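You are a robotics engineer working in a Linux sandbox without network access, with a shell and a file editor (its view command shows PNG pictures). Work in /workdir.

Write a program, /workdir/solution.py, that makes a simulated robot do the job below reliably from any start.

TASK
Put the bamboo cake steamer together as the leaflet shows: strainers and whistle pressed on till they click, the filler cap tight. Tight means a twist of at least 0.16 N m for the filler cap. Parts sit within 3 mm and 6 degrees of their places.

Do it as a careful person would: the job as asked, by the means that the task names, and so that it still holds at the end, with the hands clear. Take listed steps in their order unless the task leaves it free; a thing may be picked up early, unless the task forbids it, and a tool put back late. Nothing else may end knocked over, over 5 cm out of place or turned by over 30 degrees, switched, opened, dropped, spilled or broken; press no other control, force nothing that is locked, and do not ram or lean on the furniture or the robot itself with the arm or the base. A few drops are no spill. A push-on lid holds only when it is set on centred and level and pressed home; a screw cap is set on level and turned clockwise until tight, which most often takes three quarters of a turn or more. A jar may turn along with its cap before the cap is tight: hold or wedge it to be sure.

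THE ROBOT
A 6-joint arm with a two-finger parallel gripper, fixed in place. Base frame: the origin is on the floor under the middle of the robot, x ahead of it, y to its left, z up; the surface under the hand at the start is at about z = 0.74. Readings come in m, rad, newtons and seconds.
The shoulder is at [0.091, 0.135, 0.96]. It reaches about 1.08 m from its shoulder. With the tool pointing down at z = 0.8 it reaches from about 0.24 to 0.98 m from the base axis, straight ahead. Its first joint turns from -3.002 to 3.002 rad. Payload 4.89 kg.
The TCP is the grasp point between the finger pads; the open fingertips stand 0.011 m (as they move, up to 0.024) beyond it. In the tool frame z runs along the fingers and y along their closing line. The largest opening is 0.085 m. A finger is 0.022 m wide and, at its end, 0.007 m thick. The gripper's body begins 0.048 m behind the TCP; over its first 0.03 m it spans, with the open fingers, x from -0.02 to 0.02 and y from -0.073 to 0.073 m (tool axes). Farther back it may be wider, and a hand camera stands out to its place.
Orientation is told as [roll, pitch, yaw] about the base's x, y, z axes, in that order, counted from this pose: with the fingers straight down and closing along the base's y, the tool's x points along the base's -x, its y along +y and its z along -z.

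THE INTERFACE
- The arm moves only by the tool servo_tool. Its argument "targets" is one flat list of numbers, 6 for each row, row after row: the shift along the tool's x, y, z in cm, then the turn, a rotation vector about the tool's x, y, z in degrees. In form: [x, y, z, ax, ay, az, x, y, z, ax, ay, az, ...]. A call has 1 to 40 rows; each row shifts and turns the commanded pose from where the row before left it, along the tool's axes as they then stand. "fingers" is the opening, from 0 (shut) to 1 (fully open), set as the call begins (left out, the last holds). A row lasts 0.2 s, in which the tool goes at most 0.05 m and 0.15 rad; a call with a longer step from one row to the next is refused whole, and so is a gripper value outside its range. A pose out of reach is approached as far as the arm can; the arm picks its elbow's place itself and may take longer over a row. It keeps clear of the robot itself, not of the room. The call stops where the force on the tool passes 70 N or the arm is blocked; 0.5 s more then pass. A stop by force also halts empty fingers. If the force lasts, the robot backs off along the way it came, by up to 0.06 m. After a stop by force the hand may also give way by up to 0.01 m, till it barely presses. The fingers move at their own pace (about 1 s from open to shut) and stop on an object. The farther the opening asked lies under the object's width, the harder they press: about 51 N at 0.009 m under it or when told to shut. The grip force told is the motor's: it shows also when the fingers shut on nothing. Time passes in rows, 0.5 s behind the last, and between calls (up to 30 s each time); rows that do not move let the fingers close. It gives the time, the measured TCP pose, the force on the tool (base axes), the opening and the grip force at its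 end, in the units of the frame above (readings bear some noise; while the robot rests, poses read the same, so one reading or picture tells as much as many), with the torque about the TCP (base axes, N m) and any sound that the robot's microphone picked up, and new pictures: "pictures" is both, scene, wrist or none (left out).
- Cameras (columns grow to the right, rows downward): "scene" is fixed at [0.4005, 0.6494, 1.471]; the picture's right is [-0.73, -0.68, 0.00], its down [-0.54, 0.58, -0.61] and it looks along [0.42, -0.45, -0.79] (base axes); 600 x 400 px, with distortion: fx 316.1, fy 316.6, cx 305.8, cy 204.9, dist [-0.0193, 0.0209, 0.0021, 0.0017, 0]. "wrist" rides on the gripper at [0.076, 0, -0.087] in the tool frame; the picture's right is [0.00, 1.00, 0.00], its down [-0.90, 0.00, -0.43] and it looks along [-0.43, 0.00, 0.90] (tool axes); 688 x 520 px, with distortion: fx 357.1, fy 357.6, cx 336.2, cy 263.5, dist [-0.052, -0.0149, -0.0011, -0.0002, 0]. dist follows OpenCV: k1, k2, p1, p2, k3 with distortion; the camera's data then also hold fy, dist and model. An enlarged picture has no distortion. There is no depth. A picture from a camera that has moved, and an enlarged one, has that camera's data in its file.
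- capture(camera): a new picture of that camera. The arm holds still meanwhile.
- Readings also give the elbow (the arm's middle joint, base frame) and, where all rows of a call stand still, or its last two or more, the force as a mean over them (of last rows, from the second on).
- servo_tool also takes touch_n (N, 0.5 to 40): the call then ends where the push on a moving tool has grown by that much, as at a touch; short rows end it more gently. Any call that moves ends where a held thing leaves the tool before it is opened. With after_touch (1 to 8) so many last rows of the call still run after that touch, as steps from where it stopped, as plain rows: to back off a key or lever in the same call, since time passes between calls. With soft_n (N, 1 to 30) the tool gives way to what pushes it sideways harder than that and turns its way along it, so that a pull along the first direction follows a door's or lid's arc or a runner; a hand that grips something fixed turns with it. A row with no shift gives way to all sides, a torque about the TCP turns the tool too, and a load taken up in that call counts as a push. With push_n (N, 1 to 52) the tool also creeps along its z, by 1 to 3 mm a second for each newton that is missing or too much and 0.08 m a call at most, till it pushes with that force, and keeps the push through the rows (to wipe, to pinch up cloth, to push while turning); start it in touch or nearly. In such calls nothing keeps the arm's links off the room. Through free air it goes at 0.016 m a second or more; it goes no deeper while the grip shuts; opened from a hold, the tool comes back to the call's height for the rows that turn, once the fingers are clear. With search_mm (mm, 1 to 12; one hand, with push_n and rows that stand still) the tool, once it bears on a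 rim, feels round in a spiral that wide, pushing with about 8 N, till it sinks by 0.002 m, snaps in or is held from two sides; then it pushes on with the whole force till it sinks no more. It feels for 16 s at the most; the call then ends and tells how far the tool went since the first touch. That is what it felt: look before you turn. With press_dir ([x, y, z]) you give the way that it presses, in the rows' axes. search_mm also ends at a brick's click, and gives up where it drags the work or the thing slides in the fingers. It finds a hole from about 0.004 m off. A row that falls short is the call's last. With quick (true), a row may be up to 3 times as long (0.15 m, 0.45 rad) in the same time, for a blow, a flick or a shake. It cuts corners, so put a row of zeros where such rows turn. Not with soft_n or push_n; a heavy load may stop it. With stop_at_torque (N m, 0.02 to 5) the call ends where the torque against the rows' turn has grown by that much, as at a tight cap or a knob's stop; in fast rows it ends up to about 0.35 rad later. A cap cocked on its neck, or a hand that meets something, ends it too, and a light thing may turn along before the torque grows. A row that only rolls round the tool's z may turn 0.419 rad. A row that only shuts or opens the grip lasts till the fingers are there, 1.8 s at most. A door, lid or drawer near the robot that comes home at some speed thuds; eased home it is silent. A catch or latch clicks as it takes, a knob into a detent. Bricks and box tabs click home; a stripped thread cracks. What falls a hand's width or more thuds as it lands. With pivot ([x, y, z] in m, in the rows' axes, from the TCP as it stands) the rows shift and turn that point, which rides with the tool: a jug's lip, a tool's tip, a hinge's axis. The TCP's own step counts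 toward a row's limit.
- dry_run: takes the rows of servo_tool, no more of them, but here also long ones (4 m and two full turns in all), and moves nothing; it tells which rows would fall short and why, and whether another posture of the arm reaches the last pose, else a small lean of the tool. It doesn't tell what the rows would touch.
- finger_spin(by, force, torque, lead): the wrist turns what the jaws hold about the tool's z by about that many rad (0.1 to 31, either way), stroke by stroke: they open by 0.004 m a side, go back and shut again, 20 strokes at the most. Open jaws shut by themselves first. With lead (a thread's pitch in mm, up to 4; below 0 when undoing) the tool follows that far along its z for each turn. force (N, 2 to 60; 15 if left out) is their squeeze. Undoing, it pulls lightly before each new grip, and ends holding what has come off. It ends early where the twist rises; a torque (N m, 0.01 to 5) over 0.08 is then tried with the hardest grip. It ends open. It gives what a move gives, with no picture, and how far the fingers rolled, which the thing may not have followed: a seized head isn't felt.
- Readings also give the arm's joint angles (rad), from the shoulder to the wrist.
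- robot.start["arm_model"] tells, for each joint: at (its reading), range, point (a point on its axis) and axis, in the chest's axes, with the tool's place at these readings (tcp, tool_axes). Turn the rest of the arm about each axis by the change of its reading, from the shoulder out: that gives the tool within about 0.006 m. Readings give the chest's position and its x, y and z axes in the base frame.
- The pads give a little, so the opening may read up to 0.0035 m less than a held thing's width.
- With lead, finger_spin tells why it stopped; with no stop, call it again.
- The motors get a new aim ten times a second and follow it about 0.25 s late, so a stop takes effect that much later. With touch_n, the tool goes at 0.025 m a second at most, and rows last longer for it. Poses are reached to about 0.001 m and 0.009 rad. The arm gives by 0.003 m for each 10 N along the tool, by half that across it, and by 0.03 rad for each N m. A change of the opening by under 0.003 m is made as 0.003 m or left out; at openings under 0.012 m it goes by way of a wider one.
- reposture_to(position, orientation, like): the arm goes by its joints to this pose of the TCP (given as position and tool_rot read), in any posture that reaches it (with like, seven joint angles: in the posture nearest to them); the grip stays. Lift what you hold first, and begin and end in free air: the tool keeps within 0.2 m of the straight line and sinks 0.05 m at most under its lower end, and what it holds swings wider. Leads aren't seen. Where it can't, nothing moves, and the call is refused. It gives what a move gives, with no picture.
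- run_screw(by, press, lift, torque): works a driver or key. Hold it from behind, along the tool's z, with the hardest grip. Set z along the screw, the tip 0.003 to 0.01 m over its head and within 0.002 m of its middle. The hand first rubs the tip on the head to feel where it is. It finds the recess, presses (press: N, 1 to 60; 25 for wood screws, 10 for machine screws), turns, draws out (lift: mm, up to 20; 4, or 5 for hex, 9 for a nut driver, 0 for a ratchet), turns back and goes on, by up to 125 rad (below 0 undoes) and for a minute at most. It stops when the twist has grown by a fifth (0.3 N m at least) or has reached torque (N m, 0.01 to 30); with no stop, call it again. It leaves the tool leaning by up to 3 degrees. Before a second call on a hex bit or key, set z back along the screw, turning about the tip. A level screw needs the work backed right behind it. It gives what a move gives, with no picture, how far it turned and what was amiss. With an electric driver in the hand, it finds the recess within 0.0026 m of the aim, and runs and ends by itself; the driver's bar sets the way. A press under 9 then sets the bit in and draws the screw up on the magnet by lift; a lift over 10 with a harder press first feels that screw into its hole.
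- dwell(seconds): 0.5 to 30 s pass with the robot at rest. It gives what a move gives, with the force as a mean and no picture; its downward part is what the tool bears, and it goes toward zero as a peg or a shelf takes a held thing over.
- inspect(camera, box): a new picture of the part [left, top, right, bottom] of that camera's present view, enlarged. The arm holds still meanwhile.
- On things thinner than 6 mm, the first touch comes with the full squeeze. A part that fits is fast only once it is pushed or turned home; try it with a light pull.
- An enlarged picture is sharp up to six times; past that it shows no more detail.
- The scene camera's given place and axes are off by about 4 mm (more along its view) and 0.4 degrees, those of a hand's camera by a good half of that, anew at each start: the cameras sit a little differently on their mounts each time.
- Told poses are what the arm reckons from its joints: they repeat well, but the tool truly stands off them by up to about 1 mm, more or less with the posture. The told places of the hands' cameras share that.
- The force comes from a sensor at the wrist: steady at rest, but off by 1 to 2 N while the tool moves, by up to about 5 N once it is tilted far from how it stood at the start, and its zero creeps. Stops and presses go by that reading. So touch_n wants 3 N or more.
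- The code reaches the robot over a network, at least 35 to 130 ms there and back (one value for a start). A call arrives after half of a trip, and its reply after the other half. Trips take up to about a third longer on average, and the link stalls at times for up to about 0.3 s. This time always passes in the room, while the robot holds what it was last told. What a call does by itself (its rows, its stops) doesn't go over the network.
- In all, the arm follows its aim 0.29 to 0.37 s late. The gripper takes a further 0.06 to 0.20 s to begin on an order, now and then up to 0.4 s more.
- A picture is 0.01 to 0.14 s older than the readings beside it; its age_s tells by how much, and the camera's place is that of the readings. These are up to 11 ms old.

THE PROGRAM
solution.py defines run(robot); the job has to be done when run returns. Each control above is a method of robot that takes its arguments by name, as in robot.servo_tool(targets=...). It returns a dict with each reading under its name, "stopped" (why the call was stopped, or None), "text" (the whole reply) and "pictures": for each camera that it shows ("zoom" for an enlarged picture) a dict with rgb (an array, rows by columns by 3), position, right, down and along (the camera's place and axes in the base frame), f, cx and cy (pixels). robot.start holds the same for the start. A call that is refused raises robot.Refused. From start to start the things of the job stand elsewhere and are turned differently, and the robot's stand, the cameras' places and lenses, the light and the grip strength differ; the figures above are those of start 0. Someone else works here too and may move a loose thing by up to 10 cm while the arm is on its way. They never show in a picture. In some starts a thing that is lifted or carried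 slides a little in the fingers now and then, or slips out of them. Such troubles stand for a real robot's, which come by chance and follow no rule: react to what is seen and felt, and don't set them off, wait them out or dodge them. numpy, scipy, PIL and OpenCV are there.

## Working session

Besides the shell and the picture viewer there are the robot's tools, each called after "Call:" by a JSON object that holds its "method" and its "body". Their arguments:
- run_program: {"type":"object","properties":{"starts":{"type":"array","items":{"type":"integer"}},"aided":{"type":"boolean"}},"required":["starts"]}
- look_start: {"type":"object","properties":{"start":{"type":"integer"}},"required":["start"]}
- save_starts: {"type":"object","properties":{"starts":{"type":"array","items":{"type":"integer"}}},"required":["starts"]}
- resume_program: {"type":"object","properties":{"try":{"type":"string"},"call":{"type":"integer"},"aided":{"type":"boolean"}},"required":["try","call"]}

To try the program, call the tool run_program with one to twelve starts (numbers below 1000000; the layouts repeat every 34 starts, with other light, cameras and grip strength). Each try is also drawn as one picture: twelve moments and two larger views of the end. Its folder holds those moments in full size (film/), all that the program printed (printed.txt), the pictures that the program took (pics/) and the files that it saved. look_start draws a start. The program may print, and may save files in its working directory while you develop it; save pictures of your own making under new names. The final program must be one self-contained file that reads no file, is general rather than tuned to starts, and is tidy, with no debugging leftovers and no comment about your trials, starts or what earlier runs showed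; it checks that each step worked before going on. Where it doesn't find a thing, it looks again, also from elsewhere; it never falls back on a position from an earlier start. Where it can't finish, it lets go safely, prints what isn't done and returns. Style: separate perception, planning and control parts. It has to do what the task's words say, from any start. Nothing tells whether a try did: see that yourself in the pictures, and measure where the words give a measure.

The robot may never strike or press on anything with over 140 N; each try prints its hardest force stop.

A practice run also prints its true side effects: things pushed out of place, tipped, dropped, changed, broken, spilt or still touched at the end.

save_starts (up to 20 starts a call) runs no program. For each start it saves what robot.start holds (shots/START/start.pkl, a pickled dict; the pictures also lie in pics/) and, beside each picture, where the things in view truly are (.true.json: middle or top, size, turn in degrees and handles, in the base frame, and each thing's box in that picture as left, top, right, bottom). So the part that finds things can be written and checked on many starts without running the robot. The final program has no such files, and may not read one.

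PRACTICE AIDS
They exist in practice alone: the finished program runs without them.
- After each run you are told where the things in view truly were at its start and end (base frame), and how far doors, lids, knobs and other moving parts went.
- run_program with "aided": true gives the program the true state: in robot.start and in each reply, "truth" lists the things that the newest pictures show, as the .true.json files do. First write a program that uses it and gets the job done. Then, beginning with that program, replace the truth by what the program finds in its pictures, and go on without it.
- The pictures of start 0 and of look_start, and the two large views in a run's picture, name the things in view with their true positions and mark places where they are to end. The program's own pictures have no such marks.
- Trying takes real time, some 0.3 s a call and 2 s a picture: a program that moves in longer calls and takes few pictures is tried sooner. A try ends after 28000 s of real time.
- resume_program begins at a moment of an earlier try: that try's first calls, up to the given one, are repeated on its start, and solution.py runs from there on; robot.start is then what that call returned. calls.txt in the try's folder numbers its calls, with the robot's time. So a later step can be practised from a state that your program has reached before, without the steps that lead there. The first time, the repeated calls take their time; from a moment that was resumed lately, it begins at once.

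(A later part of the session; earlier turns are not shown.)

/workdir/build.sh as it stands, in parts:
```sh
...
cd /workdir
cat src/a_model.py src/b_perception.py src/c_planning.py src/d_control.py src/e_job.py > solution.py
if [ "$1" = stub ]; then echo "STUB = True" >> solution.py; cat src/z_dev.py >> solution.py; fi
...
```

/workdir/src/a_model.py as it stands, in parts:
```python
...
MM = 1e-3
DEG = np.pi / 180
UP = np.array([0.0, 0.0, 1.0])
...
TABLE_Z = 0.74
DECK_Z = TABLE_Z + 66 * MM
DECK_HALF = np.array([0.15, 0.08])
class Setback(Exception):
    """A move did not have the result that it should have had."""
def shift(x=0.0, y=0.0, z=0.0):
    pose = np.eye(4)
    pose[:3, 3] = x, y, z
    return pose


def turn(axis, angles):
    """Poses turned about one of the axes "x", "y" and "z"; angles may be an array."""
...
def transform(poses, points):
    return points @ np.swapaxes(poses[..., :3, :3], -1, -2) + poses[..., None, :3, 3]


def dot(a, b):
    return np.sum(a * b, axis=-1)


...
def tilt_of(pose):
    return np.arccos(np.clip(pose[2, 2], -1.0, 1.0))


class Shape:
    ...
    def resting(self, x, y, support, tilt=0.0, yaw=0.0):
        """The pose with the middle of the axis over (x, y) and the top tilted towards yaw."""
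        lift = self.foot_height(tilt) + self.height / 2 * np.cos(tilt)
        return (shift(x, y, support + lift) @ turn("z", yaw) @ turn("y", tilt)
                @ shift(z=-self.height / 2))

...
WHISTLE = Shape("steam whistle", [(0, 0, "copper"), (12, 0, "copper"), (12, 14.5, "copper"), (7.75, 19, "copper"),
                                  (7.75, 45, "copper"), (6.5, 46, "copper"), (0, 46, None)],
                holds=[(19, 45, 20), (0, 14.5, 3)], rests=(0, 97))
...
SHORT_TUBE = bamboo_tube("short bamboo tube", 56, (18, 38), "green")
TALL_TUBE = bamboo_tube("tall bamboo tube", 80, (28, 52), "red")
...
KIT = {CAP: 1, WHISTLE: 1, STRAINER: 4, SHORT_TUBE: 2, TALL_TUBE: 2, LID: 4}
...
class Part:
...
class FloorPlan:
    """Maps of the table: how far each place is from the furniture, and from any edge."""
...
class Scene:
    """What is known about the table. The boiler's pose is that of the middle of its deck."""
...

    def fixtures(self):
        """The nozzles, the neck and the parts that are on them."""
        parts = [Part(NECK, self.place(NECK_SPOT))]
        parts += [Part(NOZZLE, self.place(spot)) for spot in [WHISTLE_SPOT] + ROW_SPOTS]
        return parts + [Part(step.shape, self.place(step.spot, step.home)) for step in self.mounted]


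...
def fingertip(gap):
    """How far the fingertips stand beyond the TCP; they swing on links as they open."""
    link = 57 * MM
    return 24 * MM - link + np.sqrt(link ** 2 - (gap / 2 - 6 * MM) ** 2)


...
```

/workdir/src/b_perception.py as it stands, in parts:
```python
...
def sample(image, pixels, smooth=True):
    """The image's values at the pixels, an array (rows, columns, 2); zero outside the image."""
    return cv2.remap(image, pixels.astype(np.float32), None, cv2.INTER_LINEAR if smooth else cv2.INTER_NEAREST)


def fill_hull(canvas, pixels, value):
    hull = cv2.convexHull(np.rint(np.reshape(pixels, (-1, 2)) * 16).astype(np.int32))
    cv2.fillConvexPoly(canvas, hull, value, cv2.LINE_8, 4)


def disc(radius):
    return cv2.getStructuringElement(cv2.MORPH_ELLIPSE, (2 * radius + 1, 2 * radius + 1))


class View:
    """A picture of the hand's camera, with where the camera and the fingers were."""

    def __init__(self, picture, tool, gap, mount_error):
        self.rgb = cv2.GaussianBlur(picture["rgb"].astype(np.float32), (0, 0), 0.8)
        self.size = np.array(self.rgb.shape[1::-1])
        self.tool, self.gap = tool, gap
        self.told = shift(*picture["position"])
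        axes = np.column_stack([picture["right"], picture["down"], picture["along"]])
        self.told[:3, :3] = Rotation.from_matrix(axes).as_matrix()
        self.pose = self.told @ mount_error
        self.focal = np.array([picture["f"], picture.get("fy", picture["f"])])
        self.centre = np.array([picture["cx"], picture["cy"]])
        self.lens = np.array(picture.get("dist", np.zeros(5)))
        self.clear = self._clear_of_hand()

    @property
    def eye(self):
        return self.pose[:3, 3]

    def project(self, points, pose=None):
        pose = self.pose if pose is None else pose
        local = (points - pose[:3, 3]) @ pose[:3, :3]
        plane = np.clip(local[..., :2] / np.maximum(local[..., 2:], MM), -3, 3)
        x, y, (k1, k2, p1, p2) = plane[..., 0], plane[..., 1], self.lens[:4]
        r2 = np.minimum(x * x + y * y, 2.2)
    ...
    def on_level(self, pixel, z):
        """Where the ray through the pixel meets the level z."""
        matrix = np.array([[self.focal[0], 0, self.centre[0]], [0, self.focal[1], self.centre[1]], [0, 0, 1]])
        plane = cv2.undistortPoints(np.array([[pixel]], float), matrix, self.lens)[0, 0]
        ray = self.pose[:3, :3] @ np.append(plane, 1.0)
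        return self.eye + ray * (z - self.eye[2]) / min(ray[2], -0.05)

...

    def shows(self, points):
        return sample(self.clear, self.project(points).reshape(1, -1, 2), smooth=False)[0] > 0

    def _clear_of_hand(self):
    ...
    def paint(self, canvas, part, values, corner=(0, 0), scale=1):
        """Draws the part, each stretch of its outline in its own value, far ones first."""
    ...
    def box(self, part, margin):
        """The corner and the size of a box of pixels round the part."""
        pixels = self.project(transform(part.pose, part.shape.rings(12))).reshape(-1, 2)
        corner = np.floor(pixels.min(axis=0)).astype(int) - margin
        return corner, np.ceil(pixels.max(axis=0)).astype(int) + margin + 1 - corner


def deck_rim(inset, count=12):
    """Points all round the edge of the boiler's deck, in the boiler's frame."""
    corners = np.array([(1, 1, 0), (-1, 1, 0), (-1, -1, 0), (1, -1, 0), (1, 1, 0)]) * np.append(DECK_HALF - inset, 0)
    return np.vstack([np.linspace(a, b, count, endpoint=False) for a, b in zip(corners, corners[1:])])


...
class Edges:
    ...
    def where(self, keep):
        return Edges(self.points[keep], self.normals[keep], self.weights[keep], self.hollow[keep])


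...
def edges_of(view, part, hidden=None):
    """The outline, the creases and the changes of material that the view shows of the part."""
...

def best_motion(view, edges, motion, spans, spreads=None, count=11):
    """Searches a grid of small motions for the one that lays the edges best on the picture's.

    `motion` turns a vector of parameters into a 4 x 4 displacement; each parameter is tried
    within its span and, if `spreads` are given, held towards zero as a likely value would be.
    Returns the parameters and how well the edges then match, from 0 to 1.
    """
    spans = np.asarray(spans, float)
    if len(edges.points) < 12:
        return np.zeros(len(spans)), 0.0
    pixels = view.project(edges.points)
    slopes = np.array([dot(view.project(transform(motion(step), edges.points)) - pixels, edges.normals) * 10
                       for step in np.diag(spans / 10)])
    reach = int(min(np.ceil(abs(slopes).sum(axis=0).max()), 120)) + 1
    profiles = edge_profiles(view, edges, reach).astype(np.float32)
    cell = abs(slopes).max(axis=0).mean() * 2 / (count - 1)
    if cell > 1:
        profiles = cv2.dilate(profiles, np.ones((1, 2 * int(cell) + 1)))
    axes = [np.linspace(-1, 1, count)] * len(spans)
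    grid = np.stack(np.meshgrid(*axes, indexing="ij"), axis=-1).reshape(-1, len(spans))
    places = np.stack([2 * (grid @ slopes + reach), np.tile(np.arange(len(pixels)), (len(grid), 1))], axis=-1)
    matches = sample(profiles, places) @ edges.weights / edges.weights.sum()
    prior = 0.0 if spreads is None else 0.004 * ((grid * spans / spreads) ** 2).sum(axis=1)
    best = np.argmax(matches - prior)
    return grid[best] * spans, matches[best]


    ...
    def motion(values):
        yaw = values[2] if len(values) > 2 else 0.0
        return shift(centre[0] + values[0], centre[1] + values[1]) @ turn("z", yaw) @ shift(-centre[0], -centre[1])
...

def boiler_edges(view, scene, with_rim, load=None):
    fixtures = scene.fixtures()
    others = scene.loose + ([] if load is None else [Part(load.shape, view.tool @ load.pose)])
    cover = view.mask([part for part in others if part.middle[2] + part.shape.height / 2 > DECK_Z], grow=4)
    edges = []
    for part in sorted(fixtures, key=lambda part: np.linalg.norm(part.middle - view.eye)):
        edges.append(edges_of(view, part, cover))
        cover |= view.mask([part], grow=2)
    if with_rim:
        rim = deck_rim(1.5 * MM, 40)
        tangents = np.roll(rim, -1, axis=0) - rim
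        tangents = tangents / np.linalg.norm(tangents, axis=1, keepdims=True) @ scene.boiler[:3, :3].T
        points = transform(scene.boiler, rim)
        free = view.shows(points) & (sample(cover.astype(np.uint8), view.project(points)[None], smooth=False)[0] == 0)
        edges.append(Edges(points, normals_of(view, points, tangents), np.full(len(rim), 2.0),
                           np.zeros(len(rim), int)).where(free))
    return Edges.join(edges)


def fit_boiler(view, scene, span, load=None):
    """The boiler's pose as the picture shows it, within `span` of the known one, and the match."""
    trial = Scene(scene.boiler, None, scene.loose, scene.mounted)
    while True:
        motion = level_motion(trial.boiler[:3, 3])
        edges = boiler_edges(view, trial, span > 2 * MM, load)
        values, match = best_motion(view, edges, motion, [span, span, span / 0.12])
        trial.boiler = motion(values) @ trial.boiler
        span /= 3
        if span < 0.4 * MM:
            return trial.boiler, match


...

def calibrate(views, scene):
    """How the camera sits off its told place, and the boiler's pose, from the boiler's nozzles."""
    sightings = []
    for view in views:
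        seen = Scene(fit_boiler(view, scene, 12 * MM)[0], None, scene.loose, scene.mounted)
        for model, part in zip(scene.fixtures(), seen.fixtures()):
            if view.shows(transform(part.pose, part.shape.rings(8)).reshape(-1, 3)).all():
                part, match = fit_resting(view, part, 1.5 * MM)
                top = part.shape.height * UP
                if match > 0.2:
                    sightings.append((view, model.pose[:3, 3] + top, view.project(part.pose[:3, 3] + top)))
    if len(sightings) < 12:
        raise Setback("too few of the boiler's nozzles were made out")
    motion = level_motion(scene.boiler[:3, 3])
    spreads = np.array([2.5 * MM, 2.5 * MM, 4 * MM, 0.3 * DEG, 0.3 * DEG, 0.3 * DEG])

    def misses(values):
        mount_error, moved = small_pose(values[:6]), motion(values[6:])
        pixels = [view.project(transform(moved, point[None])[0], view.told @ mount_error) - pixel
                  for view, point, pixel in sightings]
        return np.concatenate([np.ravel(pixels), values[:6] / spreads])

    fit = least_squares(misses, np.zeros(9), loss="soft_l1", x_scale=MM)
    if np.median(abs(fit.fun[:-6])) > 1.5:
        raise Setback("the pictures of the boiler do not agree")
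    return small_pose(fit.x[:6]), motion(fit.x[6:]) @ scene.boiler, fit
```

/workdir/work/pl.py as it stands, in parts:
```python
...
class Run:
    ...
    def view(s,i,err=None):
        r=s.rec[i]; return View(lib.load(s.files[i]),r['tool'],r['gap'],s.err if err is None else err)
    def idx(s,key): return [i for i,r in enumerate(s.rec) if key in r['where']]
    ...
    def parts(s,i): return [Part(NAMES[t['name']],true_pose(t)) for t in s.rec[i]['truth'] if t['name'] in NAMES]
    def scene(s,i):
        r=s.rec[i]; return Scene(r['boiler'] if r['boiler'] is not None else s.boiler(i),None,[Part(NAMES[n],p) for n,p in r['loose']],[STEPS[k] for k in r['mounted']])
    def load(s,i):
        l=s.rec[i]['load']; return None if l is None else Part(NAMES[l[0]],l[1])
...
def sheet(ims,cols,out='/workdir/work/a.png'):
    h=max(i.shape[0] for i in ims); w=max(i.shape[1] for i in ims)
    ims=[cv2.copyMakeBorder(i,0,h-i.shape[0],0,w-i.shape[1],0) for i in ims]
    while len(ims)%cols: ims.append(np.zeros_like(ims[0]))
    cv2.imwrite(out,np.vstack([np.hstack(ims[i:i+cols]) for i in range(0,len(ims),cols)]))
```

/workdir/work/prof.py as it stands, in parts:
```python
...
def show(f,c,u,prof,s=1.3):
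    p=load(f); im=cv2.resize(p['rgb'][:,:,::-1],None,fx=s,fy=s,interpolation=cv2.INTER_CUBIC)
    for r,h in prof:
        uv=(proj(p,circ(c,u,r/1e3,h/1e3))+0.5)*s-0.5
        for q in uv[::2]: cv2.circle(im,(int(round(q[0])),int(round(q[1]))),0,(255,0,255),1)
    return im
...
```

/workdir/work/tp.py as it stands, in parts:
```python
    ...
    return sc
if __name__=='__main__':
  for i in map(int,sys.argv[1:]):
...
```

View /workdir/work/a.png

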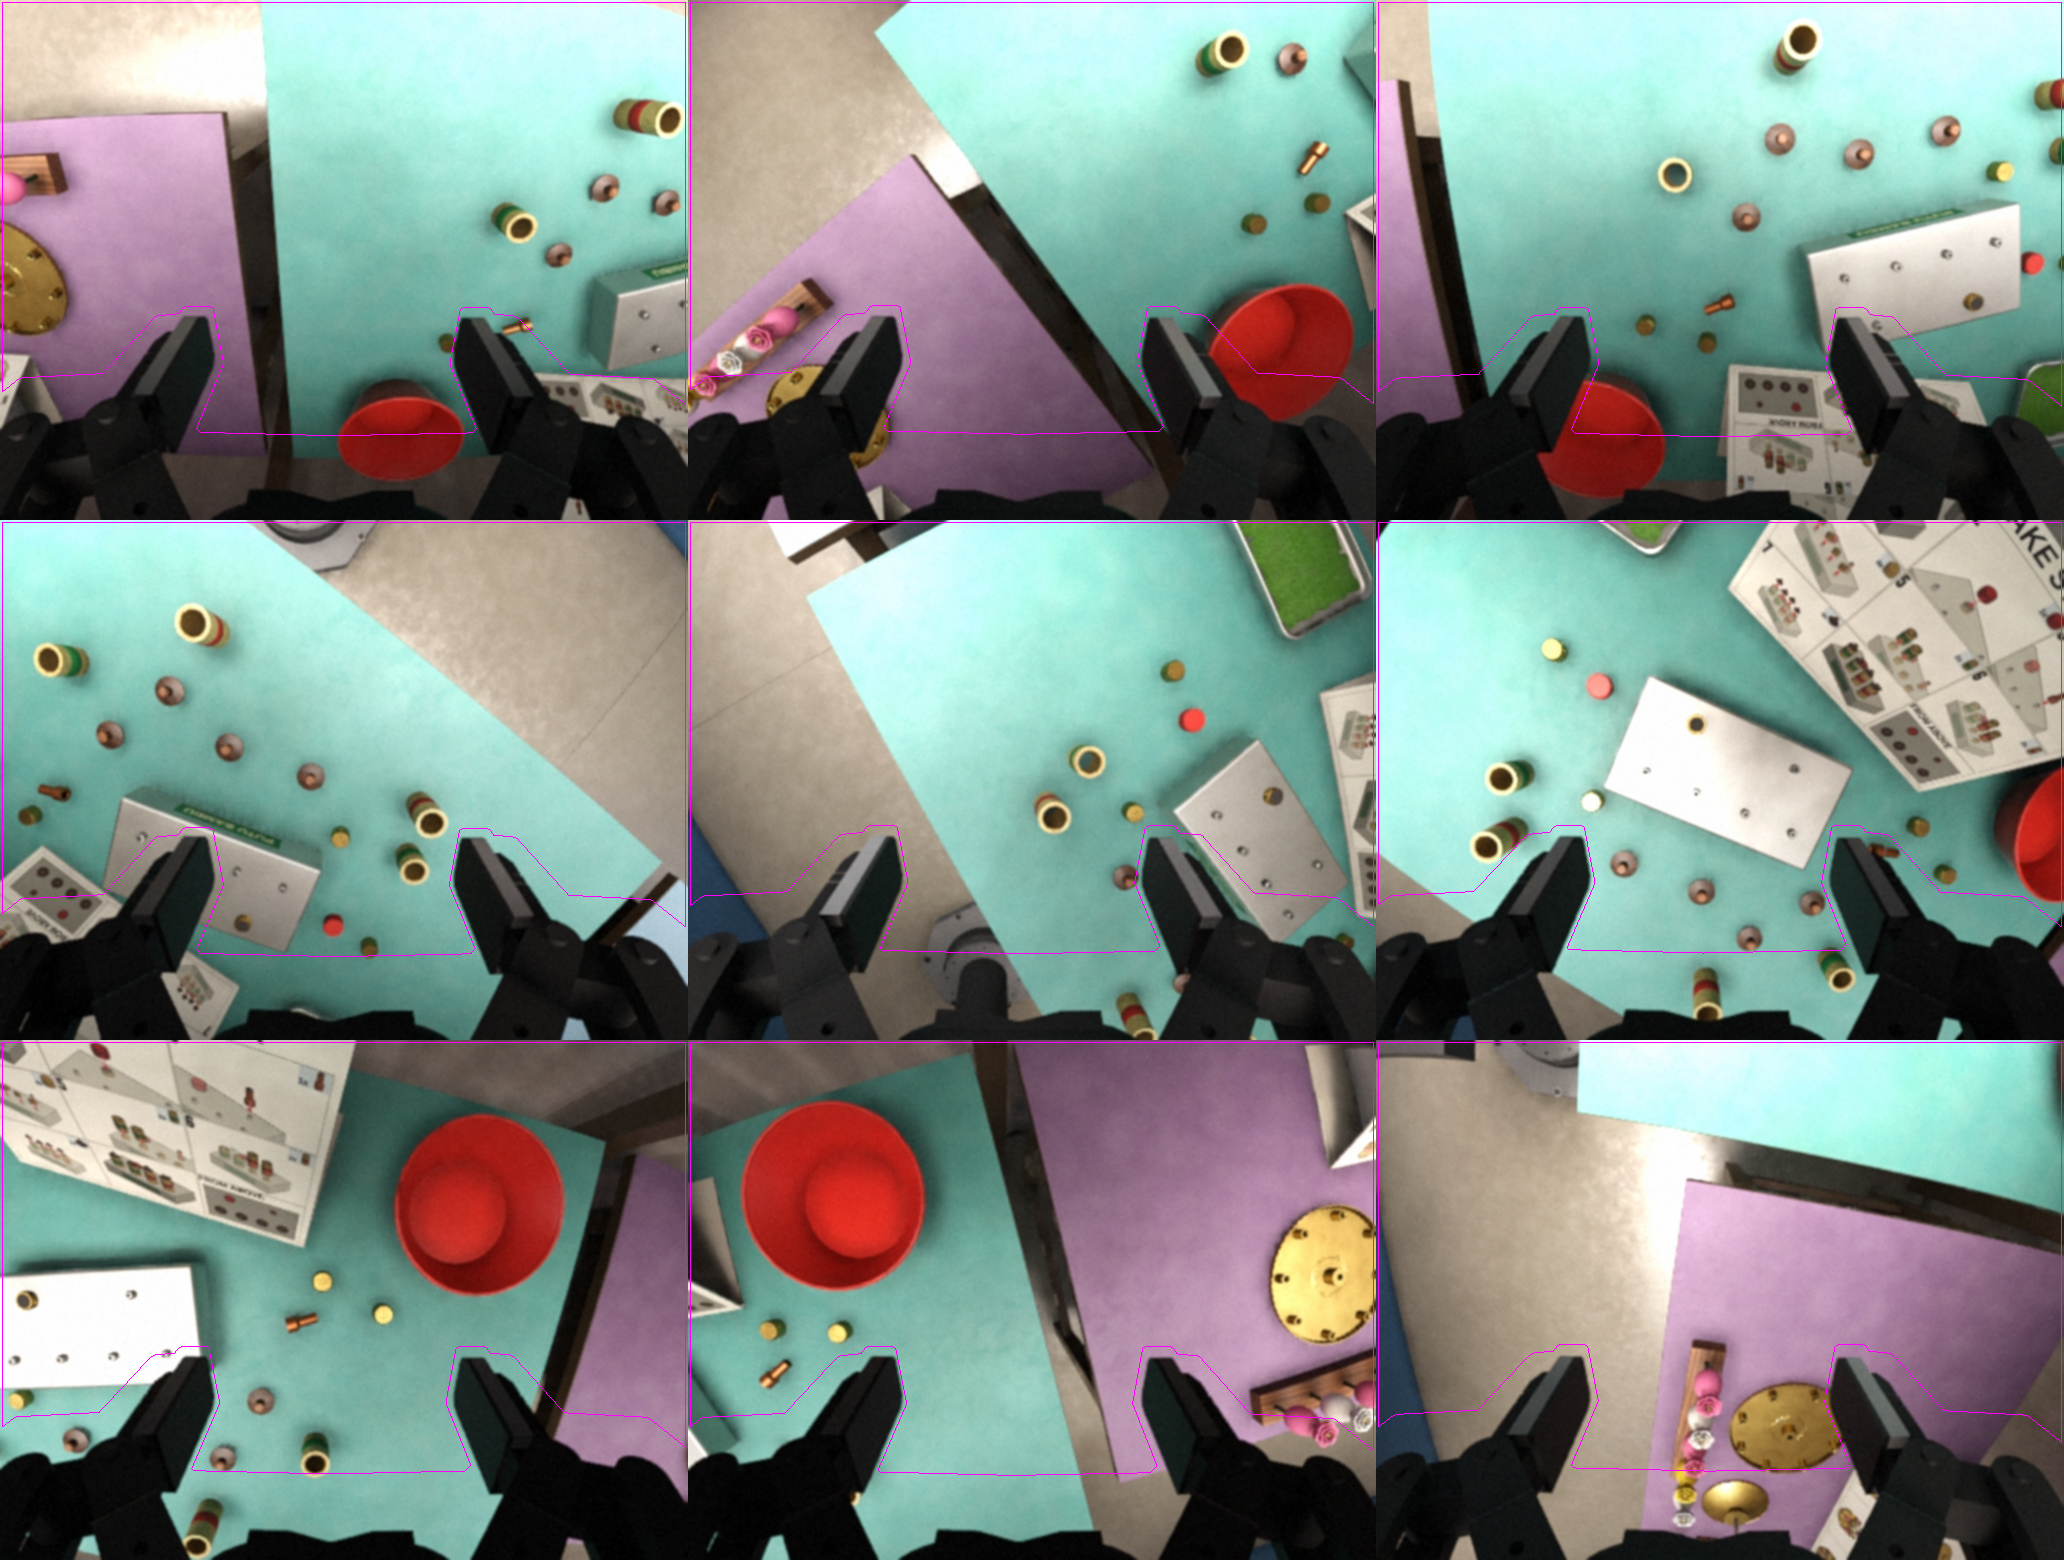

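```bash
cd /workdir && python3 - <<'E'
import re
p='src/b_perception.py'; s=open(p).read()
old=s[s.index('class View:'):s.index('    @property\n    def eye')]
new='''# The middle and the spread of each material's tint: log(red / green) and log(blue / green).
TINTS = {"steel": ((0.05, -0.08), (0.10, 0.11)), "wood": ((0.23, -0.19), (0.17, 0.12)),
         "bamboo": ((0.08, -0.41), (0.17, 0.17)), "hollow": ((0.24, -0.52), (0.20, 0.22)),
         "green": ((-0.66, -0.53), (0.27, 0.18)), "brass": ((0.04, -0.56), (0.24, 0.24)),
         "copper": ((0.40, -0.45), (0.26, 0.18)), "red": ((0.82, -0.20), (0.36, 0.18))}


def likeness(tints, material):
    middle, spread = np.float32(TINTS[material])
    return np.exp(-0.5 * (((tints - middle) / spread) ** 2).sum(axis=-1))


def crop(image, corner, size):
    """A box of the image; zero where it lies outside."""
    return cv2.warpAffine(image, np.float32([[1, 0, -corner[0]], [0, 1, -corner[1]]]), tuple(map(int, size)),
                          flags=cv2.INTER_NEAREST)


class View:
    """A picture of the hand's camera, with where the camera, the fingers and their load were."""

    def __init__(self, picture, tool, gap, mount_error, load=None):
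        self.rgb = cv2.GaussianBlur(picture["rgb"].astype(np.float32), (0, 0), 0.8)
        logs = np.log(self.rgb + 10)
        self.tints = logs[..., ::2] - logs[..., 1:2]
        red, blue = self.tints[..., 0], self.tints[..., 1]
        self.table = (red < -0.1) & (blue > -0.3) & (blue < 0.04) & (blue > red) & (self.rgb[..., 1] > 35)
        self.size = np.array(self.rgb.shape[1::-1])
        self.tool, self.gap = tool, gap
        self.held = [] if load is None else [Part(load.shape, tool @ load.pose)]
        self.told = shift(*picture["position"])
        axes = np.column_stack([picture["right"], picture["down"], picture["along"]])
        self.told[:3, :3] = Rotation.from_matrix(axes).as_matrix()
        self.pose = self.told @ mount_error
        self.focal = np.array([picture["f"], picture.get("fy", picture["f"])])
        self.centre = np.array([picture["cx"], picture["cy"]])
        self.lens = np.array(picture.get("dist", np.zeros(5)))
        self.clear = self._clear_of_hand()

'''
s=s.replace(old,new)
s=s.replace('''    def shows(self, points):''','''    def scale(self, point):
        """Pixels for each metre at this point."""
        return self.focal[0] / max(dot(point - self.eye, self.pose[:3, 2]), 0.05)

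    def shows(self, points):''')
s=s.replace('''def boiler_edges(view, scene, with_rim, load=None):
    fixtures = scene.fixtures()
    others = scene.loose + ([] if load is None else [Part(load.shape, view.tool @ load.pose)])
    cover = view.mask([part for part in others if part.middle[2] + part.shape.height / 2 > DECK_Z], grow=4)
    edges = []
    for part in sorted(fixtures, key''','''def boiler_edges(view, scene, with_rim):
    others = scene.loose + view.held
    cover = view.mask([part for part in others if part.middle[2] + part.shape.height / 2 > DECK_Z], grow=4)
    edges = []
    for part in sorted(scene.fixtures(), key''')
s=s.replace('deck_rim(1.5 * MM, 40)','deck_rim(2.5 * MM, 40)')
s=s.replace('def fit_boiler(view, scene, span, load=None):','def fit_boiler(view, scene, span):').replace('boiler_edges(view, trial, span > 2 * MM, load)','boiler_edges(view, trial, span > 2 * MM)')
s=s.replace('motion(fit.x[6:]) @ scene.boiler, fit\n','motion(fit.x[6:]) @ scene.boiler\n')
s+='''

def fit_held(view, load):
    """The held part, with its pose in the tool frame as the picture shows it, and the match."""
    down = -UP @ view.tool[:3, :3]
    sag = np.array([down[0], 0, down[2]]) / np.hypot(down[0], down[2])
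    total, spreads = np.zeros(3), np.array([5 * MM, 2 * MM, 4 * DEG])
    pad = shift(z=fingertip(view.gap) - 8 * MM)

    def between_pads(values):
        moved = shift(*(values[0] * sag + values[1] * np.cross((0, 1, 0), sag)))
        return moved @ pad @ turn("y", values[2]) @ np.linalg.inv(pad)

    for spans in np.outer([1, 0.35, 0.12], [12 * MM, 5 * MM, 12 * DEG]):
        pose = view.tool @ between_pads(total) @ load.pose
        undo = np.linalg.inv(view.tool @ between_pads(total))
        values, match = best_motion(view, edges_of(view, Part(load.shape, pose)),
                                    lambda values: view.tool @ between_pads(total + values) @ undo,
                                    spans, lambda grid: (total + grid) / spreads)
        total = total + values
    return Part(load.shape, between_pads(total) @ load.pose), match, total


# ---- telling things by their colours ----------------------------------------------------


class Witness:
    """What one view says for and against a part that rests on the table or on the deck."""

    def __init__(self, view, scene, support):
        self.view, self.support = view, support
        deck = np.zeros_like(view.clear)
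        if support == DECK_Z:
            fill_hull(deck, view.project(transform(scene.boiler, deck_rim(7 * MM))), 1)
        hidden = view.mask(scene.fixtures() + scene.loose + view.held, grow=3)
        hidden |= view.mask([], scene.boiler, grow=3) & (deck == 0)
        self.open = view.clear * ~hidden
        self.filled = np.uint8(~np.where(deck, likeness(view.tints, "steel") > 0.2, view.table))
        self.within = deck if support == DECK_Z else self.open

    def learn_of(self, part):
        self.open = self.open * ~self.view.mask([part], grow=3)

    def blobs(self):
        """Pixels in the middle of patches that nothing known explains and that could be a part."""
        unknown = cv2.morphologyEx(self.filled * self.open * self.within, cv2.MORPH_OPEN, disc(2))
        count, labels, stats, middles = cv2.connectedComponentsWithStats(unknown)
        for label in range(1, count):
            place = self.view.on_level(middles[label], self.support)
            area = stats[label, cv2.CC_STAT_AREA] / self.view.scale(place) ** 2
            if (14 * MM) ** 2 < area < (110 * MM) ** 2 and self.view.steepness(place) > 0.6:
                yield middles[label]
                if area > (50 * MM) ** 2:
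                    pixels = np.float32(np.argwhere(labels == label)[:, ::-1])
                    mean, axes = cv2.PCACompute(pixels, None)
                    along = (pixels - mean) @ axes[0]
                    yield from (pixels[side].mean(axis=0) for side in (along < 0, along >= 0))

    def weigh(self, part, offsets):
        """The evidence for the part, moved by each offset, and the most that there could be.

        Both are areas. Pixels of the right colour count for it; bare ground within its outline
        and anything else just outside of it count against it. Also gives the share that is in sight.
        """
        view, materials = self.view, sorted(set(part.shape.materials))
        scale = view.scale(part.middle)
        corner, size = view.box(part, int(6 * MM * scale) + 2)
        if (corner > view.size).any() or (corner + size < 0).any() or view.steepness(part.middle) < 0.55:
            return np.zeros((3, len(offsets)))
        shifts = view.project(part.middle + offsets) - view.project(part.middle)
        reach = int(abs(shifts).max()) + 2
        drawn = np.zeros(size[::-1], np.uint8)
        view.paint(drawn, part, [1 + materials.index(material) for material in part.shape.materials], corner)
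        away = cv2.distanceTransform(np.uint8(drawn == 0), cv2.DIST_L2, 3)
        tints, filled, seen = (np.float32(crop(image, corner - reach, size + 2 * reach))
                               for image in (view.tints, self.filled, self.open))

        def total(gains, where):
            sums = cv2.matchTemplate(np.float32(gains * seen), np.float32(where), cv2.TM_CCORR)
            return sample(sums, (shifts + reach)[None])[0] / scale ** 2

        evidence = -total(filled, (away > 1.5) & (away < 1.5 + 5 * MM * scale))
        for index, material in enumerate(materials):
            bare = 0.3 if material == "hollow" else -1.0
            evidence += total(np.where(filled, 0.2 + 0.8 * likeness(tints, material), bare), drawn == 1 + index)
        in_sight = total(1.0, drawn > 0)
        return np.stack([evidence, in_sight, in_sight * scale ** 2 / max(np.count_nonzero(drawn), 1)])


def level_offsets(reach):
    steps = np.arange(-reach, reach + MM, 2 * MM)
    return np.stack(np.meshgrid(steps, steps, [0.0]), axis=-1).reshape(-1, 3)


def best_place(witnesses, part, reach):
    """The part where the witnesses put it, their evidence, its quality, and how many saw it."""
    offsets = level_offsets(reach)
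    evidence, in_sight, shares = sum(witness.weigh(part, offsets) for witness in witnesses)
    best = np.argmax(evidence)
    quality = evidence[best] / max(in_sight[best], 1e-9)
    return Part(part.shape, shift(*offsets[best]) @ part.pose), evidence[best], quality, shares[best]


def identify(witnesses, first, pixel, wanted):
    """The part that best explains the patch at this pixel of the first witness, and the quality."""
    def ranked(guesses, jury, reach):
        verdicts = [best_place(jury, guess, reach) for guess in guesses]
        return sorted(verdicts, key=lambda verdict: -verdict[1] * plausibility(verdict[0]))

    def plausibility(part):
        usual = abs(tilt_of(part.pose) - (part.shape.rests[1] if part.shape is WHISTLE else 0.0)) < 0.1
        return (1.0 if usual else 0.9) * (1.0 if part.shape in wanted else 0.85)

    guesses = []
    for shape in KIT:
        for tilt in shape.rests:
            x, y, _ = first.view.on_level(pixel, Part(shape, shape.resting(0, 0, first.support, tilt)).middle[2])
            yaws = np.arange(0, 360, 22.5) * DEG if 0 < tilt < np.pi else [0.0]
            guesses += [Part(shape, shape.resting(x, y, first.support, tilt, yaw)) for yaw in yaws]
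    leaders = {}
    for part, *_ in ranked(guesses, [first], 10 * MM):
        leaders.setdefault((part.shape, round(tilt_of(part.pose), 1)), []).append(part)
    finalists = [part for parts in list(leaders.values())[:5] for part in parts[:2]]
    part, _, quality, sightings = ranked(finalists, witnesses, 12 * MM)[0]
    return part, quality if sightings > 0.6 else 0.0


def discover(views, scene, allowed):
    """Adds the parts that the views show at allowed places and that are not known yet."""
    found = []
    for support in (TABLE_Z, DECK_Z):
        witnesses = [Witness(view, scene, support) for view in views]
        for witness in witnesses:
            for pixel in list(witness.blobs()):
                place = witness.view.on_level(pixel, support + 0.015)
                if not allowed(place) or not witness.open[int(pixel[1]), int(pixel[0])]:
                    continue
                part, quality = identify(witnesses, witness, pixel, scene.missing())
                if quality > 0.45 and scene.support_under(part.middle) == support:
                    part.quality = quality
                    found.append(part)
                    scene.loose.append(part)
                    for other in witnesses:
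                        other.learn_of(part)
    return found


def vote(views, z, pictures, usable):
    """A map of the level z from what each view says, the steepest counting most; NaN where none does."""
    cells = FloorPlan.cells(z)
    sums = np.zeros((2,) + cells.shape[:2])
    for view, picture, mask in zip(views, pictures, usable):
        pixels, steepness = view.project(cells), view.steepness(cells)
        weights = sample(np.uint8(mask), pixels, smooth=False) * (steepness > 0.5) * steepness ** 8
        sums += weights * sample(np.uint8(picture), pixels, smooth=False), weights
    return np.divide(*sums, out=np.full(cells.shape[:2], np.nan), where=sums[1] > 0)


def table_outline(views):
    """A convex outline, in the base frame, of as much of the table as the views show."""
    table = vote(views, TABLE_Z, [view.table for view in views], [view.clear for view in views]) > 0.5
    _, labels, stats, _ = cv2.connectedComponentsWithStats(cv2.morphologyEx(np.uint8(table), cv2.MORPH_OPEN, disc(3)))
    if len(stats) < 2:
        raise Setback("the table is not in sight")
    largest = labels == 1 + np.argmax(stats[1:, cv2.CC_STAT_AREA])
    return cv2.convexHull(np.float32(FloorPlan.cells(TABLE_Z)[largest][:, :2]))


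def cells_within(outline):
    inside = np.zeros((len(FloorPlan.XS), len(FloorPlan.YS)), np.uint8)
    fill_hull(inside, (outline[..., ::-1] - (FloorPlan.YS[0], FloorPlan.XS[0])) / FloorPlan.CELL, 1)
    return inside > 0


def find_boiler(views, outline, mounted):
    """The boiler's pose: a steel rectangle at the height of the deck, with the nozzles in place."""
    steel = vote(views, DECK_Z, [likeness(view.tints, "steel") > 0.3 for view in views], [view.clear for view in views])
    steel = np.float32(np.nan_to_num(steel, nan=0.5))
    grid = np.stack(np.meshgrid(*[np.arange(-50, 51) * FloorPlan.CELL] * 2, indexing="ij"), axis=-1)
    inside, best = cells_within(outline), (-np.inf, None)
    for yaw in np.arange(0, 180, 3) * DEG:
        beyond = (abs(grid @ turn("z", yaw)[:2, :2]) - DECK_HALF).max(axis=-1)
        deck, around = beyond < 0, (beyond > 0) & (beyond < 0.02)
        scores = cv2.filter2D(steel, -1, deck / deck.sum() - around / around.sum()) * inside
        row, column = np.unravel_index(np.argmax(scores), scores.shape)
        if scores[row, column] > best[0]:
            best = scores[row, column], shift(FloorPlan.XS[row], FloorPlan.YS[column], DECK_Z) @ turn("z", yaw)
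    rim = transform(best[1], deck_rim(0.0))
    views = sorted(views, key=lambda view: -view.shows(rim).mean() * view.steepness(best[1][:3, 3]))[:3]
    fits = [[fit_boiler(view, Scene(best[1] @ turn("z", flip), mounted=mounted), 15 * MM) for view in views]
            for flip in (0.0, np.pi)]
    fits.sort(key=lambda several: -sum(match for _, match in several))
    boiler, match = max(fits[0], key=lambda fit: fit[1])
    if match < 0.3:
        raise Setback("the boiler is not in sight")
    find_boiler.info = best[0], [[round(m, 2) for _, m in f] for f in fits]
    return boiler


def map_floor(views, scene, outline):
    """The table, and as furniture all else that stands on it or far out beyond it."""
    known = scene.fixtures() + scene.loose
    usable = [view.clear * ~view.mask(known + view.held, scene.boiler, grow=4) for view in views]
    bare = vote(views, TABLE_Z, [view.table for view in views], usable)
    cells, inside = FloorPlan.cells(TABLE_Z), cells_within(outline)
    covered = scene.support_under(cells, 0.03) == DECK_Z
    for part in scene.loose:
        covered |= np.linalg.norm(cells[..., :2] - part.middle[:2], axis=-1) < 0.05
    table = inside & np.where(np.isnan(bare), covered, bare > 0.5)
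    far = np.linalg.norm(cells[..., :2], axis=-1) > 0.8
    inner = cv2.erode(np.uint8(inside), disc(8)) > 0
    furniture = cv2.morphologyEx(np.uint8(~table & (inner | far)), cv2.MORPH_OPEN, disc(4)) > 0
    return FloorPlan(inside & ~furniture, furniture)


def read_scene(views, scene):
    """Finds the boiler, the loose parts and the furniture anew."""
    outline = table_outline(views)
    scene.boiler = find_boiler(views, outline, scene.mounted)
    scene.loose = []
    discover(views, scene, lambda place: cv2.pointPolygonTest(outline, place[:2], False) > 0)
    scene.floor_plan = map_floor(views, scene, outline)
'''
s=s.replace('''def best_motion(view, edges, motion, spans, spreads=None, count=11):''','''def best_motion(view, edges, motion, spans, oddness=None, count=11):''')
s=s.replace('''    within its span and, if `spreads` are given, held towards zero as a likely value would be.
''','''    within its span. `oddness` tells by how many standard deviations parameters are unlikely.
''')
s=s.replace('prior = 0.0 if spreads is None else 0.004 * ((grid * spans / spreads) ** 2).sum(axis=1)','prior = 0.0 if oddness is None else 0.004 * (oddness(grid * spans) ** 2).sum(axis=1)')
open(p,'w').write(s)
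p='src/a_model.py'; s=open(p).read()
s=s.replace('''    def fixtures(self):''','''    def support_under(self, points, margin=0.0):
        beyond = abs((points[..., :2] - self.boiler[:2, 3]) @ self.boiler[:2, :2]) - DECK_HALF
        return np.where(beyond.max(axis=-1) < margin, DECK_Z, TABLE_Z)

    def spare(self, shape):
        """How many more parts of this shape are known than the kit has."""
        return sum(thing.shape is shape for thing in self.loose + self.mounted) - KIT[shape]

    def missing(self):
        return [shape for shape in KIT if self.spare(shape) < 0]

    def fixtures(self):''')
open(p,'w').write(s)
E
cat > work/ts.py <<'E'
from pl import *
def first_sweep(R):
    I=[]
    for i,r in enumerate(R.rec):
        if 'sweep' in r['where'] or 'calibrate' in r['where']: I.append(i)
        else: break
    return I
def report(R,I,sc,quiet=False):
    T={}
    for i in I:
        for p in R.parts(i): T[(p.shape.name,tuple(np.round(p.middle,3)))]=p
    T=list(T.values()); used=set(); errs=[]; bad=[]
    for p in sc.loose:
        t=min(T,key=lambda t:np.linalg.norm(t.middle[:2]-p.middle[:2])); d=np.linalg.norm(t.middle[:2]-p.middle[:2]); ang=np.arccos(min(1,dot(t.pose[:3,2],p.pose[:3,2])))/DEG
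        if t.shape is p.shape and d<0.008 and ang<25: used.add(id(t)); errs.append(d)
        else: bad.append((p.shape.name,np.round(p.middle,3).tolist(),round(tilt_of(p.pose)/DEG),'q%.2f'%p.quality,'near',t.shape.name,'%.0fmm %.0fdeg'%(d*1000,ang)))
    miss=[(t.shape.name,np.round(t.middle,3).tolist()) for t in T if id(t) not in used]
    b=np.linalg.inv(R.boiler(I[0]))@sc.boiler
    return 'n %d err med %.1f max %.1f qmin %.2f boiler %.1fmm %.1fdeg'%(len(sc.loose),np.median(errs)*1000,max(errs)*1000,min(p.quality for p in sc.loose),np.linalg.norm(b[:2,3])*1000,np.arctan2(b[1,0],b[0,0])/DEG)+(' BAD %s'%bad if bad else '')+(' MISS %s'%miss if miss else '')
def plan_pic(sc):
    fp=sc.floor_plan; im=np.dstack([fp.table*120,fp.table*120,(fp._to_furniture==0)*200]).astype(np.uint8).copy()
    px=lambda P:np.int32((P[...,1::-1]-(fp.YS[0],fp.XS[0]))/fp.CELL)
    cv2.polylines(im,[px(transform(sc.boiler,deck_rim(0)))],True,(255,255,255))
    for p in sc.loose: cv2.circle(im,tuple(map(int,px(p.middle))),int(p.shape.radius/fp.CELL),(0,255,255),1)
    return im[::-1,::-1].copy()
if __name__=='__main__':
    ims=[]
    for d in sys.argv[1:]:
        R=Run(d); I=first_sweep(R); S=[i for i in I if 'sweep' in R.rec[i]['where']]
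        for name,J,err in (('raw',S,np.eye(4)),('cal',I,R.err)):
            t0=time.time(); sc=Scene(); views=[R.view(i,err) for i in J]
            try: read_scene(views,sc)
            except Setback as e: print(d,name,e); continue
            print(d,name,len(J),'%.1fs'%(time.time()-t0),report(R,J,sc),'%.2f'%find_boiler.info[0],np.array(find_boiler.info[1]).tolist())
        ims.append(plan_pic(sc))
    sheet(ims,3)
E
cd work && sed -i 's/s.err if err is None else err)/s.err if err is None else err,s.load(i))/' pl.py && python3 ts.py 009_start11 010_start7 010_start8 010_start10 010_start32
```

```text
009_start11 raw 10 8.8s n 13 err med 1.9 max 4.3 qmin 0.45 boiler 3.0mm 0.1deg BAD [('tube lid', [0.567, 0.223, 0.754], 126, 'q0.52', 'near', 'tube lid', '3mm 126deg')] MISS [('tube lid', [0.57, 0.222, 0.755]), ('brass strainer', [0.681, 0.432, 0.75])] 0.87 [[0.53, 0.58, 0.51], [0.02, 0.02, 0.03]]
009_start11 cal 16 13.5s n 14 err med 0.9 max 4.0 qmin 0.48 boiler 0.7mm 0.3deg 0.89 [[0.61, 0.54, 0.61], [0.02, 0.02, 0.02]]
010_start7 raw 8 10.4s n 14 err med 2.3 max 4.1 qmin 0.49 boiler 1.2mm 0.3deg 0.97 [[0.53, 0.51, 0.46], [0.02, 0.02, 0.03]]
010_start7 cal 14 17.8s n 14 err med 1.5 max 3.0 qmin 0.52 boiler 2.7mm 0.3deg 0.96 [[0.53, 0.53, 0.53], [0.02, 0.02, 0.02]]
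010_start8 raw 8 15.4s n 9 err med 1.3 max 2.8 qmin 0.46 boiler 3.8mm -0.1deg MISS [('brass strainer', [0.583, 0.552, 0.75]), ('brass strainer', [0.823, 0.029, 0.75]), ('brass strainer', [0.722, 0.715, 0.75]), ('brass strainer', [0.853, 0.126, 0.75]), ('steam whistle', [0.789, 0.144, 0.751])] 0.89 [[0.47, 0.49, 0.45], [0.03, 0.04, 0.05]]
010_start8 cal 14 19.2s n 13 err med 1.3 max 2.3 qmin 0.46 boiler 1.7mm -0.3deg MISS [('brass strainer', [0.853, 0.126, 0.75])] 0.93 [[0.39, 0.47, 0.45], [0.02, 0.03, 0.03]]
010_start10 raw 8 18.8s n 8 err med 3.3 max 4.5 qmin 0.45 boiler 3.4mm -0.2deg MISS [('tube lid', [0.753, 0.513, 0.755]), ('brass strainer', [0.635, 0.515, 0.75]), ('brass strainer', [0.831, 0.008, 0.75]), ('brass strainer', [0.942, 0.098, 0.75]), ('filler cap', [0.65, 0.581, 0.749]), ('steam whistle', [0.684, 0.135, 0.751])] 0.86 [[0.45, 0.48, 0.45], [0.03, 0.03, 0.04]]
010_start10 cal 14 17.2s n 13 err med 1.1 max 2.2 qmin 0.47 boiler 0.7mm -0.2deg MISS [('steam whistle', [0.684, 0.135, 0.751])] 0.91 [[0.45, 0.53, 0.51], [0.03, 0.04, 0.03]]
010_start32 raw 8 10.7s n 14 err med 1.3 max 4.0 qmin 0.45 boiler 3.7mm -0.2deg 0.93 [[0.5, 0.47, 0.55], [0.02, 0.03, 0.03]]
010_start32 cal 14 15.7s n 14 err med 1.6 max 2.3 qmin 0.49 boiler 0.7mm -0.2deg 0.96 [[0.5, 0.5, 0.54], [0.02, 0.02, 0.02]]
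```

```bash
cd /workdir/work && cat > t2.py <<'E'
from ts import *
ims=[]
for d in ['010_start8','010_start10','009_start11']:
    R=Run(d); I=first_sweep(R); sc=Scene(R.boiler(0)); n=0
    for i in I[2::2]:
        v=R.view(i); w=Witness(v,sc,TABLE_Z)
        for p in R.parts(i):
            if p.shape in (SHORT_TUBE,TALL_TUBE) and n%3: continue
            q,e,quality,share=best_place([w],p,4*MM)
            if share<0.9 or n>=24: continue
            n+=1
            c=np.int32(v.project(q.middle))-25
            a=np.uint8(np.clip(crop(v.rgb,c,(50,50))[:,:,::-1],0,255)); f=crop(w.filled,c,(50,50))
            a=cv2.resize(a,None,fx=3,fy=3,interpolation=cv2.INTER_CUBIC); f=cv2.resize(f,None,fx=3,fy=3,interpolation=cv2.INTER_NEAREST)
            dr=np.zeros((150,150),np.uint8); v.paint(dr,q,np.ones(9),c,3)
            for m,col in ((f,(255,0,255)),(dr,(0,255,255))): cv2.drawContours(a,cv2.findContours(m,cv2.RETR_LIST,cv2.CHAIN_APPROX_NONE)[0],-1,col,1)
            cv2.putText(a,'%.2f'%quality,(2,14),0,0.5,(0,0,0),1); ims.append(a)
sheet(ims,12)
E
python3 t2.py
```

```text
(no output)
```

View /workdir/work/a.png

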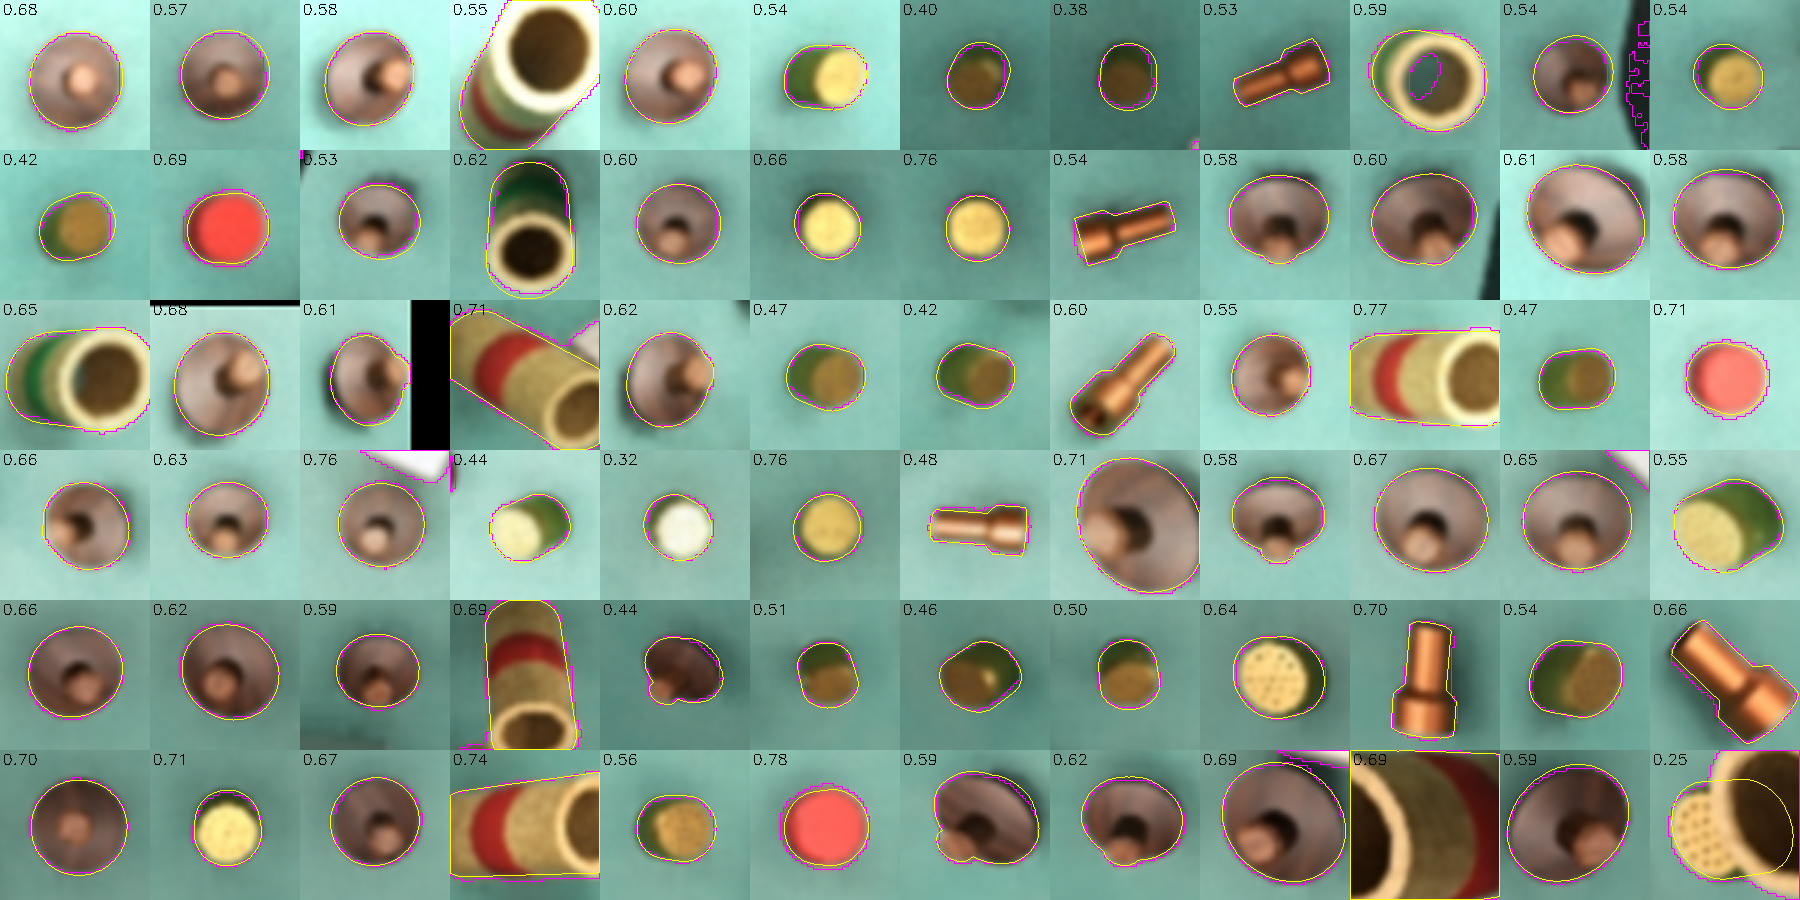

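```bash
cd /workdir && python3 - <<'E'
p='src/b_perception.py'; s=open(p).read()
s=s.replace('''        drawn = np.zeros(size[::-1], np.uint8)
        view.paint(drawn, part, [1 + materials.index(material) for material in part.shape.materials], corner)
''','''        drawn = np.zeros(3 * size[::-1], np.uint8)
        view.paint(drawn, part, [1 + materials.index(material) for material in part.shape.materials], corner, 3)
        drawn = drawn[1::3, 1::3]
''')
s=s.replace('0.2 + 0.8 * likeness(tints, material)','0.45 + 0.55 * likeness(tints, material)')
s=s.replace('"wood": ((0.23, -0.19), (0.17, 0.12))','"wood": ((0.20, -0.17), (0.19, 0.13))').replace('"brass": ((0.04, -0.56), (0.24, 0.24))','"brass": ((0.02, -0.60), (0.30, 0.27))')
s=s.replace('if (corner > view.size).any() or (corner + size < 0).any() or view.steepness(part.middle) < 0.55:','if (corner > view.size).any() or (corner + size < 0).any() or size.max() > 500 or view.steepness(part.middle) < 0.55:')
open(p,'w').write(s)
E
cd work; python3 ts.py 009_start11 010_start7 010_start8 010_start10 010_start32 | cut -c1-330
```

```text
009_start11 raw 10 7.8s n 14 err med 1.9 max 4.3 qmin 0.57 boiler 3.0mm 0.1deg BAD [('tube lid', [0.567, 0.223, 0.754], 126, 'q0.60', 'near', 'tube lid', '3mm 126deg')] MISS [('tube lid', [0.57, 0.222, 0.755])] 0.87 [[0.53, 0.58, 0.51], [0.02, 0.02, 0.03]]
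009_start11 cal 16 12.2s n 14 err med 1.0 max 4.0 qmin 0.46 boiler 0.7mm 0.3deg BAD [('filler cap', [0.571, 0.222, 0.75], 180, 'q0.46', 'near', 'tube lid', '1mm 180deg')] MISS [('tube lid', [0.57, 0.222, 0.755])] 0.89 [[0.61, 0.54, 0.61], [0.02, 0.02, 0.02]]
010_start7 raw 8 10.1s n 15 err med 2.3 max 4.1 qmin 0.49 boiler 1.2mm 0.3deg BAD [('tube lid', [1.001, 0.21, 0.756], 0, 'q0.49', 'near', 'brass strainer', '198mm 0deg')] 0.97 [[0.53, 0.51, 0.46], [0.02, 0.02, 0.03]]
010_start7 cal 14 16.9s n 15 err med 1.4 max 3.0 qmin 0.51 boiler 2.7mm 0.3deg BAD [('tube lid', [1.003, 0.21, 0.754], 126, 'q0.51', 'near', 'brass strainer', '200mm 126deg')] 0.96 [[0.53, 0.53, 0.53], [0.02, 0.02, 0.02]]
010_start8 raw 8 11.3s n 13 err med 1.2 max 2.8 qmin 0.49 boiler 3.8mm -0.1deg MISS [('steam whistle', [0.789, 0.144, 0.751])] 0.89 [[0.47, 0.49, 0.45], [0.03, 0.04, 0.05]]
010_start8 cal 14 15.6s n 14 err med 1.1 max 2.2 qmin 0.60 boiler 1.7mm -0.3deg 0.93 [[0.39, 0.47, 0.45], [0.02, 0.03, 0.03]]
010_start10 raw 8 11.2s n 12 err med 3.2 max 4.2 qmin 0.46 boiler 3.4mm -0.2deg MISS [('brass strainer', [0.635, 0.515, 0.75]), ('steam whistle', [0.684, 0.135, 0.751])] 0.86 [[0.45, 0.48, 0.45], [0.03, 0.03, 0.04]]
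010_start10 cal 14 11.8s n 14 err med 1.0 max 1.7 qmin 0.57 boiler 0.7mm -0.2deg 0.91 [[0.45, 0.53, 0.51], [0.03, 0.04, 0.03]]
010_start32 raw 8 9.4s n 14 err med 1.4 max 2.9 qmin 0.53 boiler 3.7mm -0.2deg BAD [('tube lid', [0.438, 0.529, 0.754], 126, 'q0.53', 'near', 'tube lid', '6mm 126deg')] MISS [('tube lid', [0.433, 0.532, 0.755])] 0.93 [[0.5, 0.47, 0.55], [0.02, 0.03, 0.03]]
010_start32 cal 14 13.8s n 14 err med 1.7 max 2.3 qmin 0.48 boiler 0.7mm -0.2deg BAD [('tube lid', [0.432, 0.531, 0.754], 126, 'q0.48', 'near', 'tube lid', '1mm 126deg')] MISS [('tube lid', [0.433, 0.532, 0.755])] 0.96 [[0.5, 0.5, 0.54], [0.02, 0.02, 0.02]]
```

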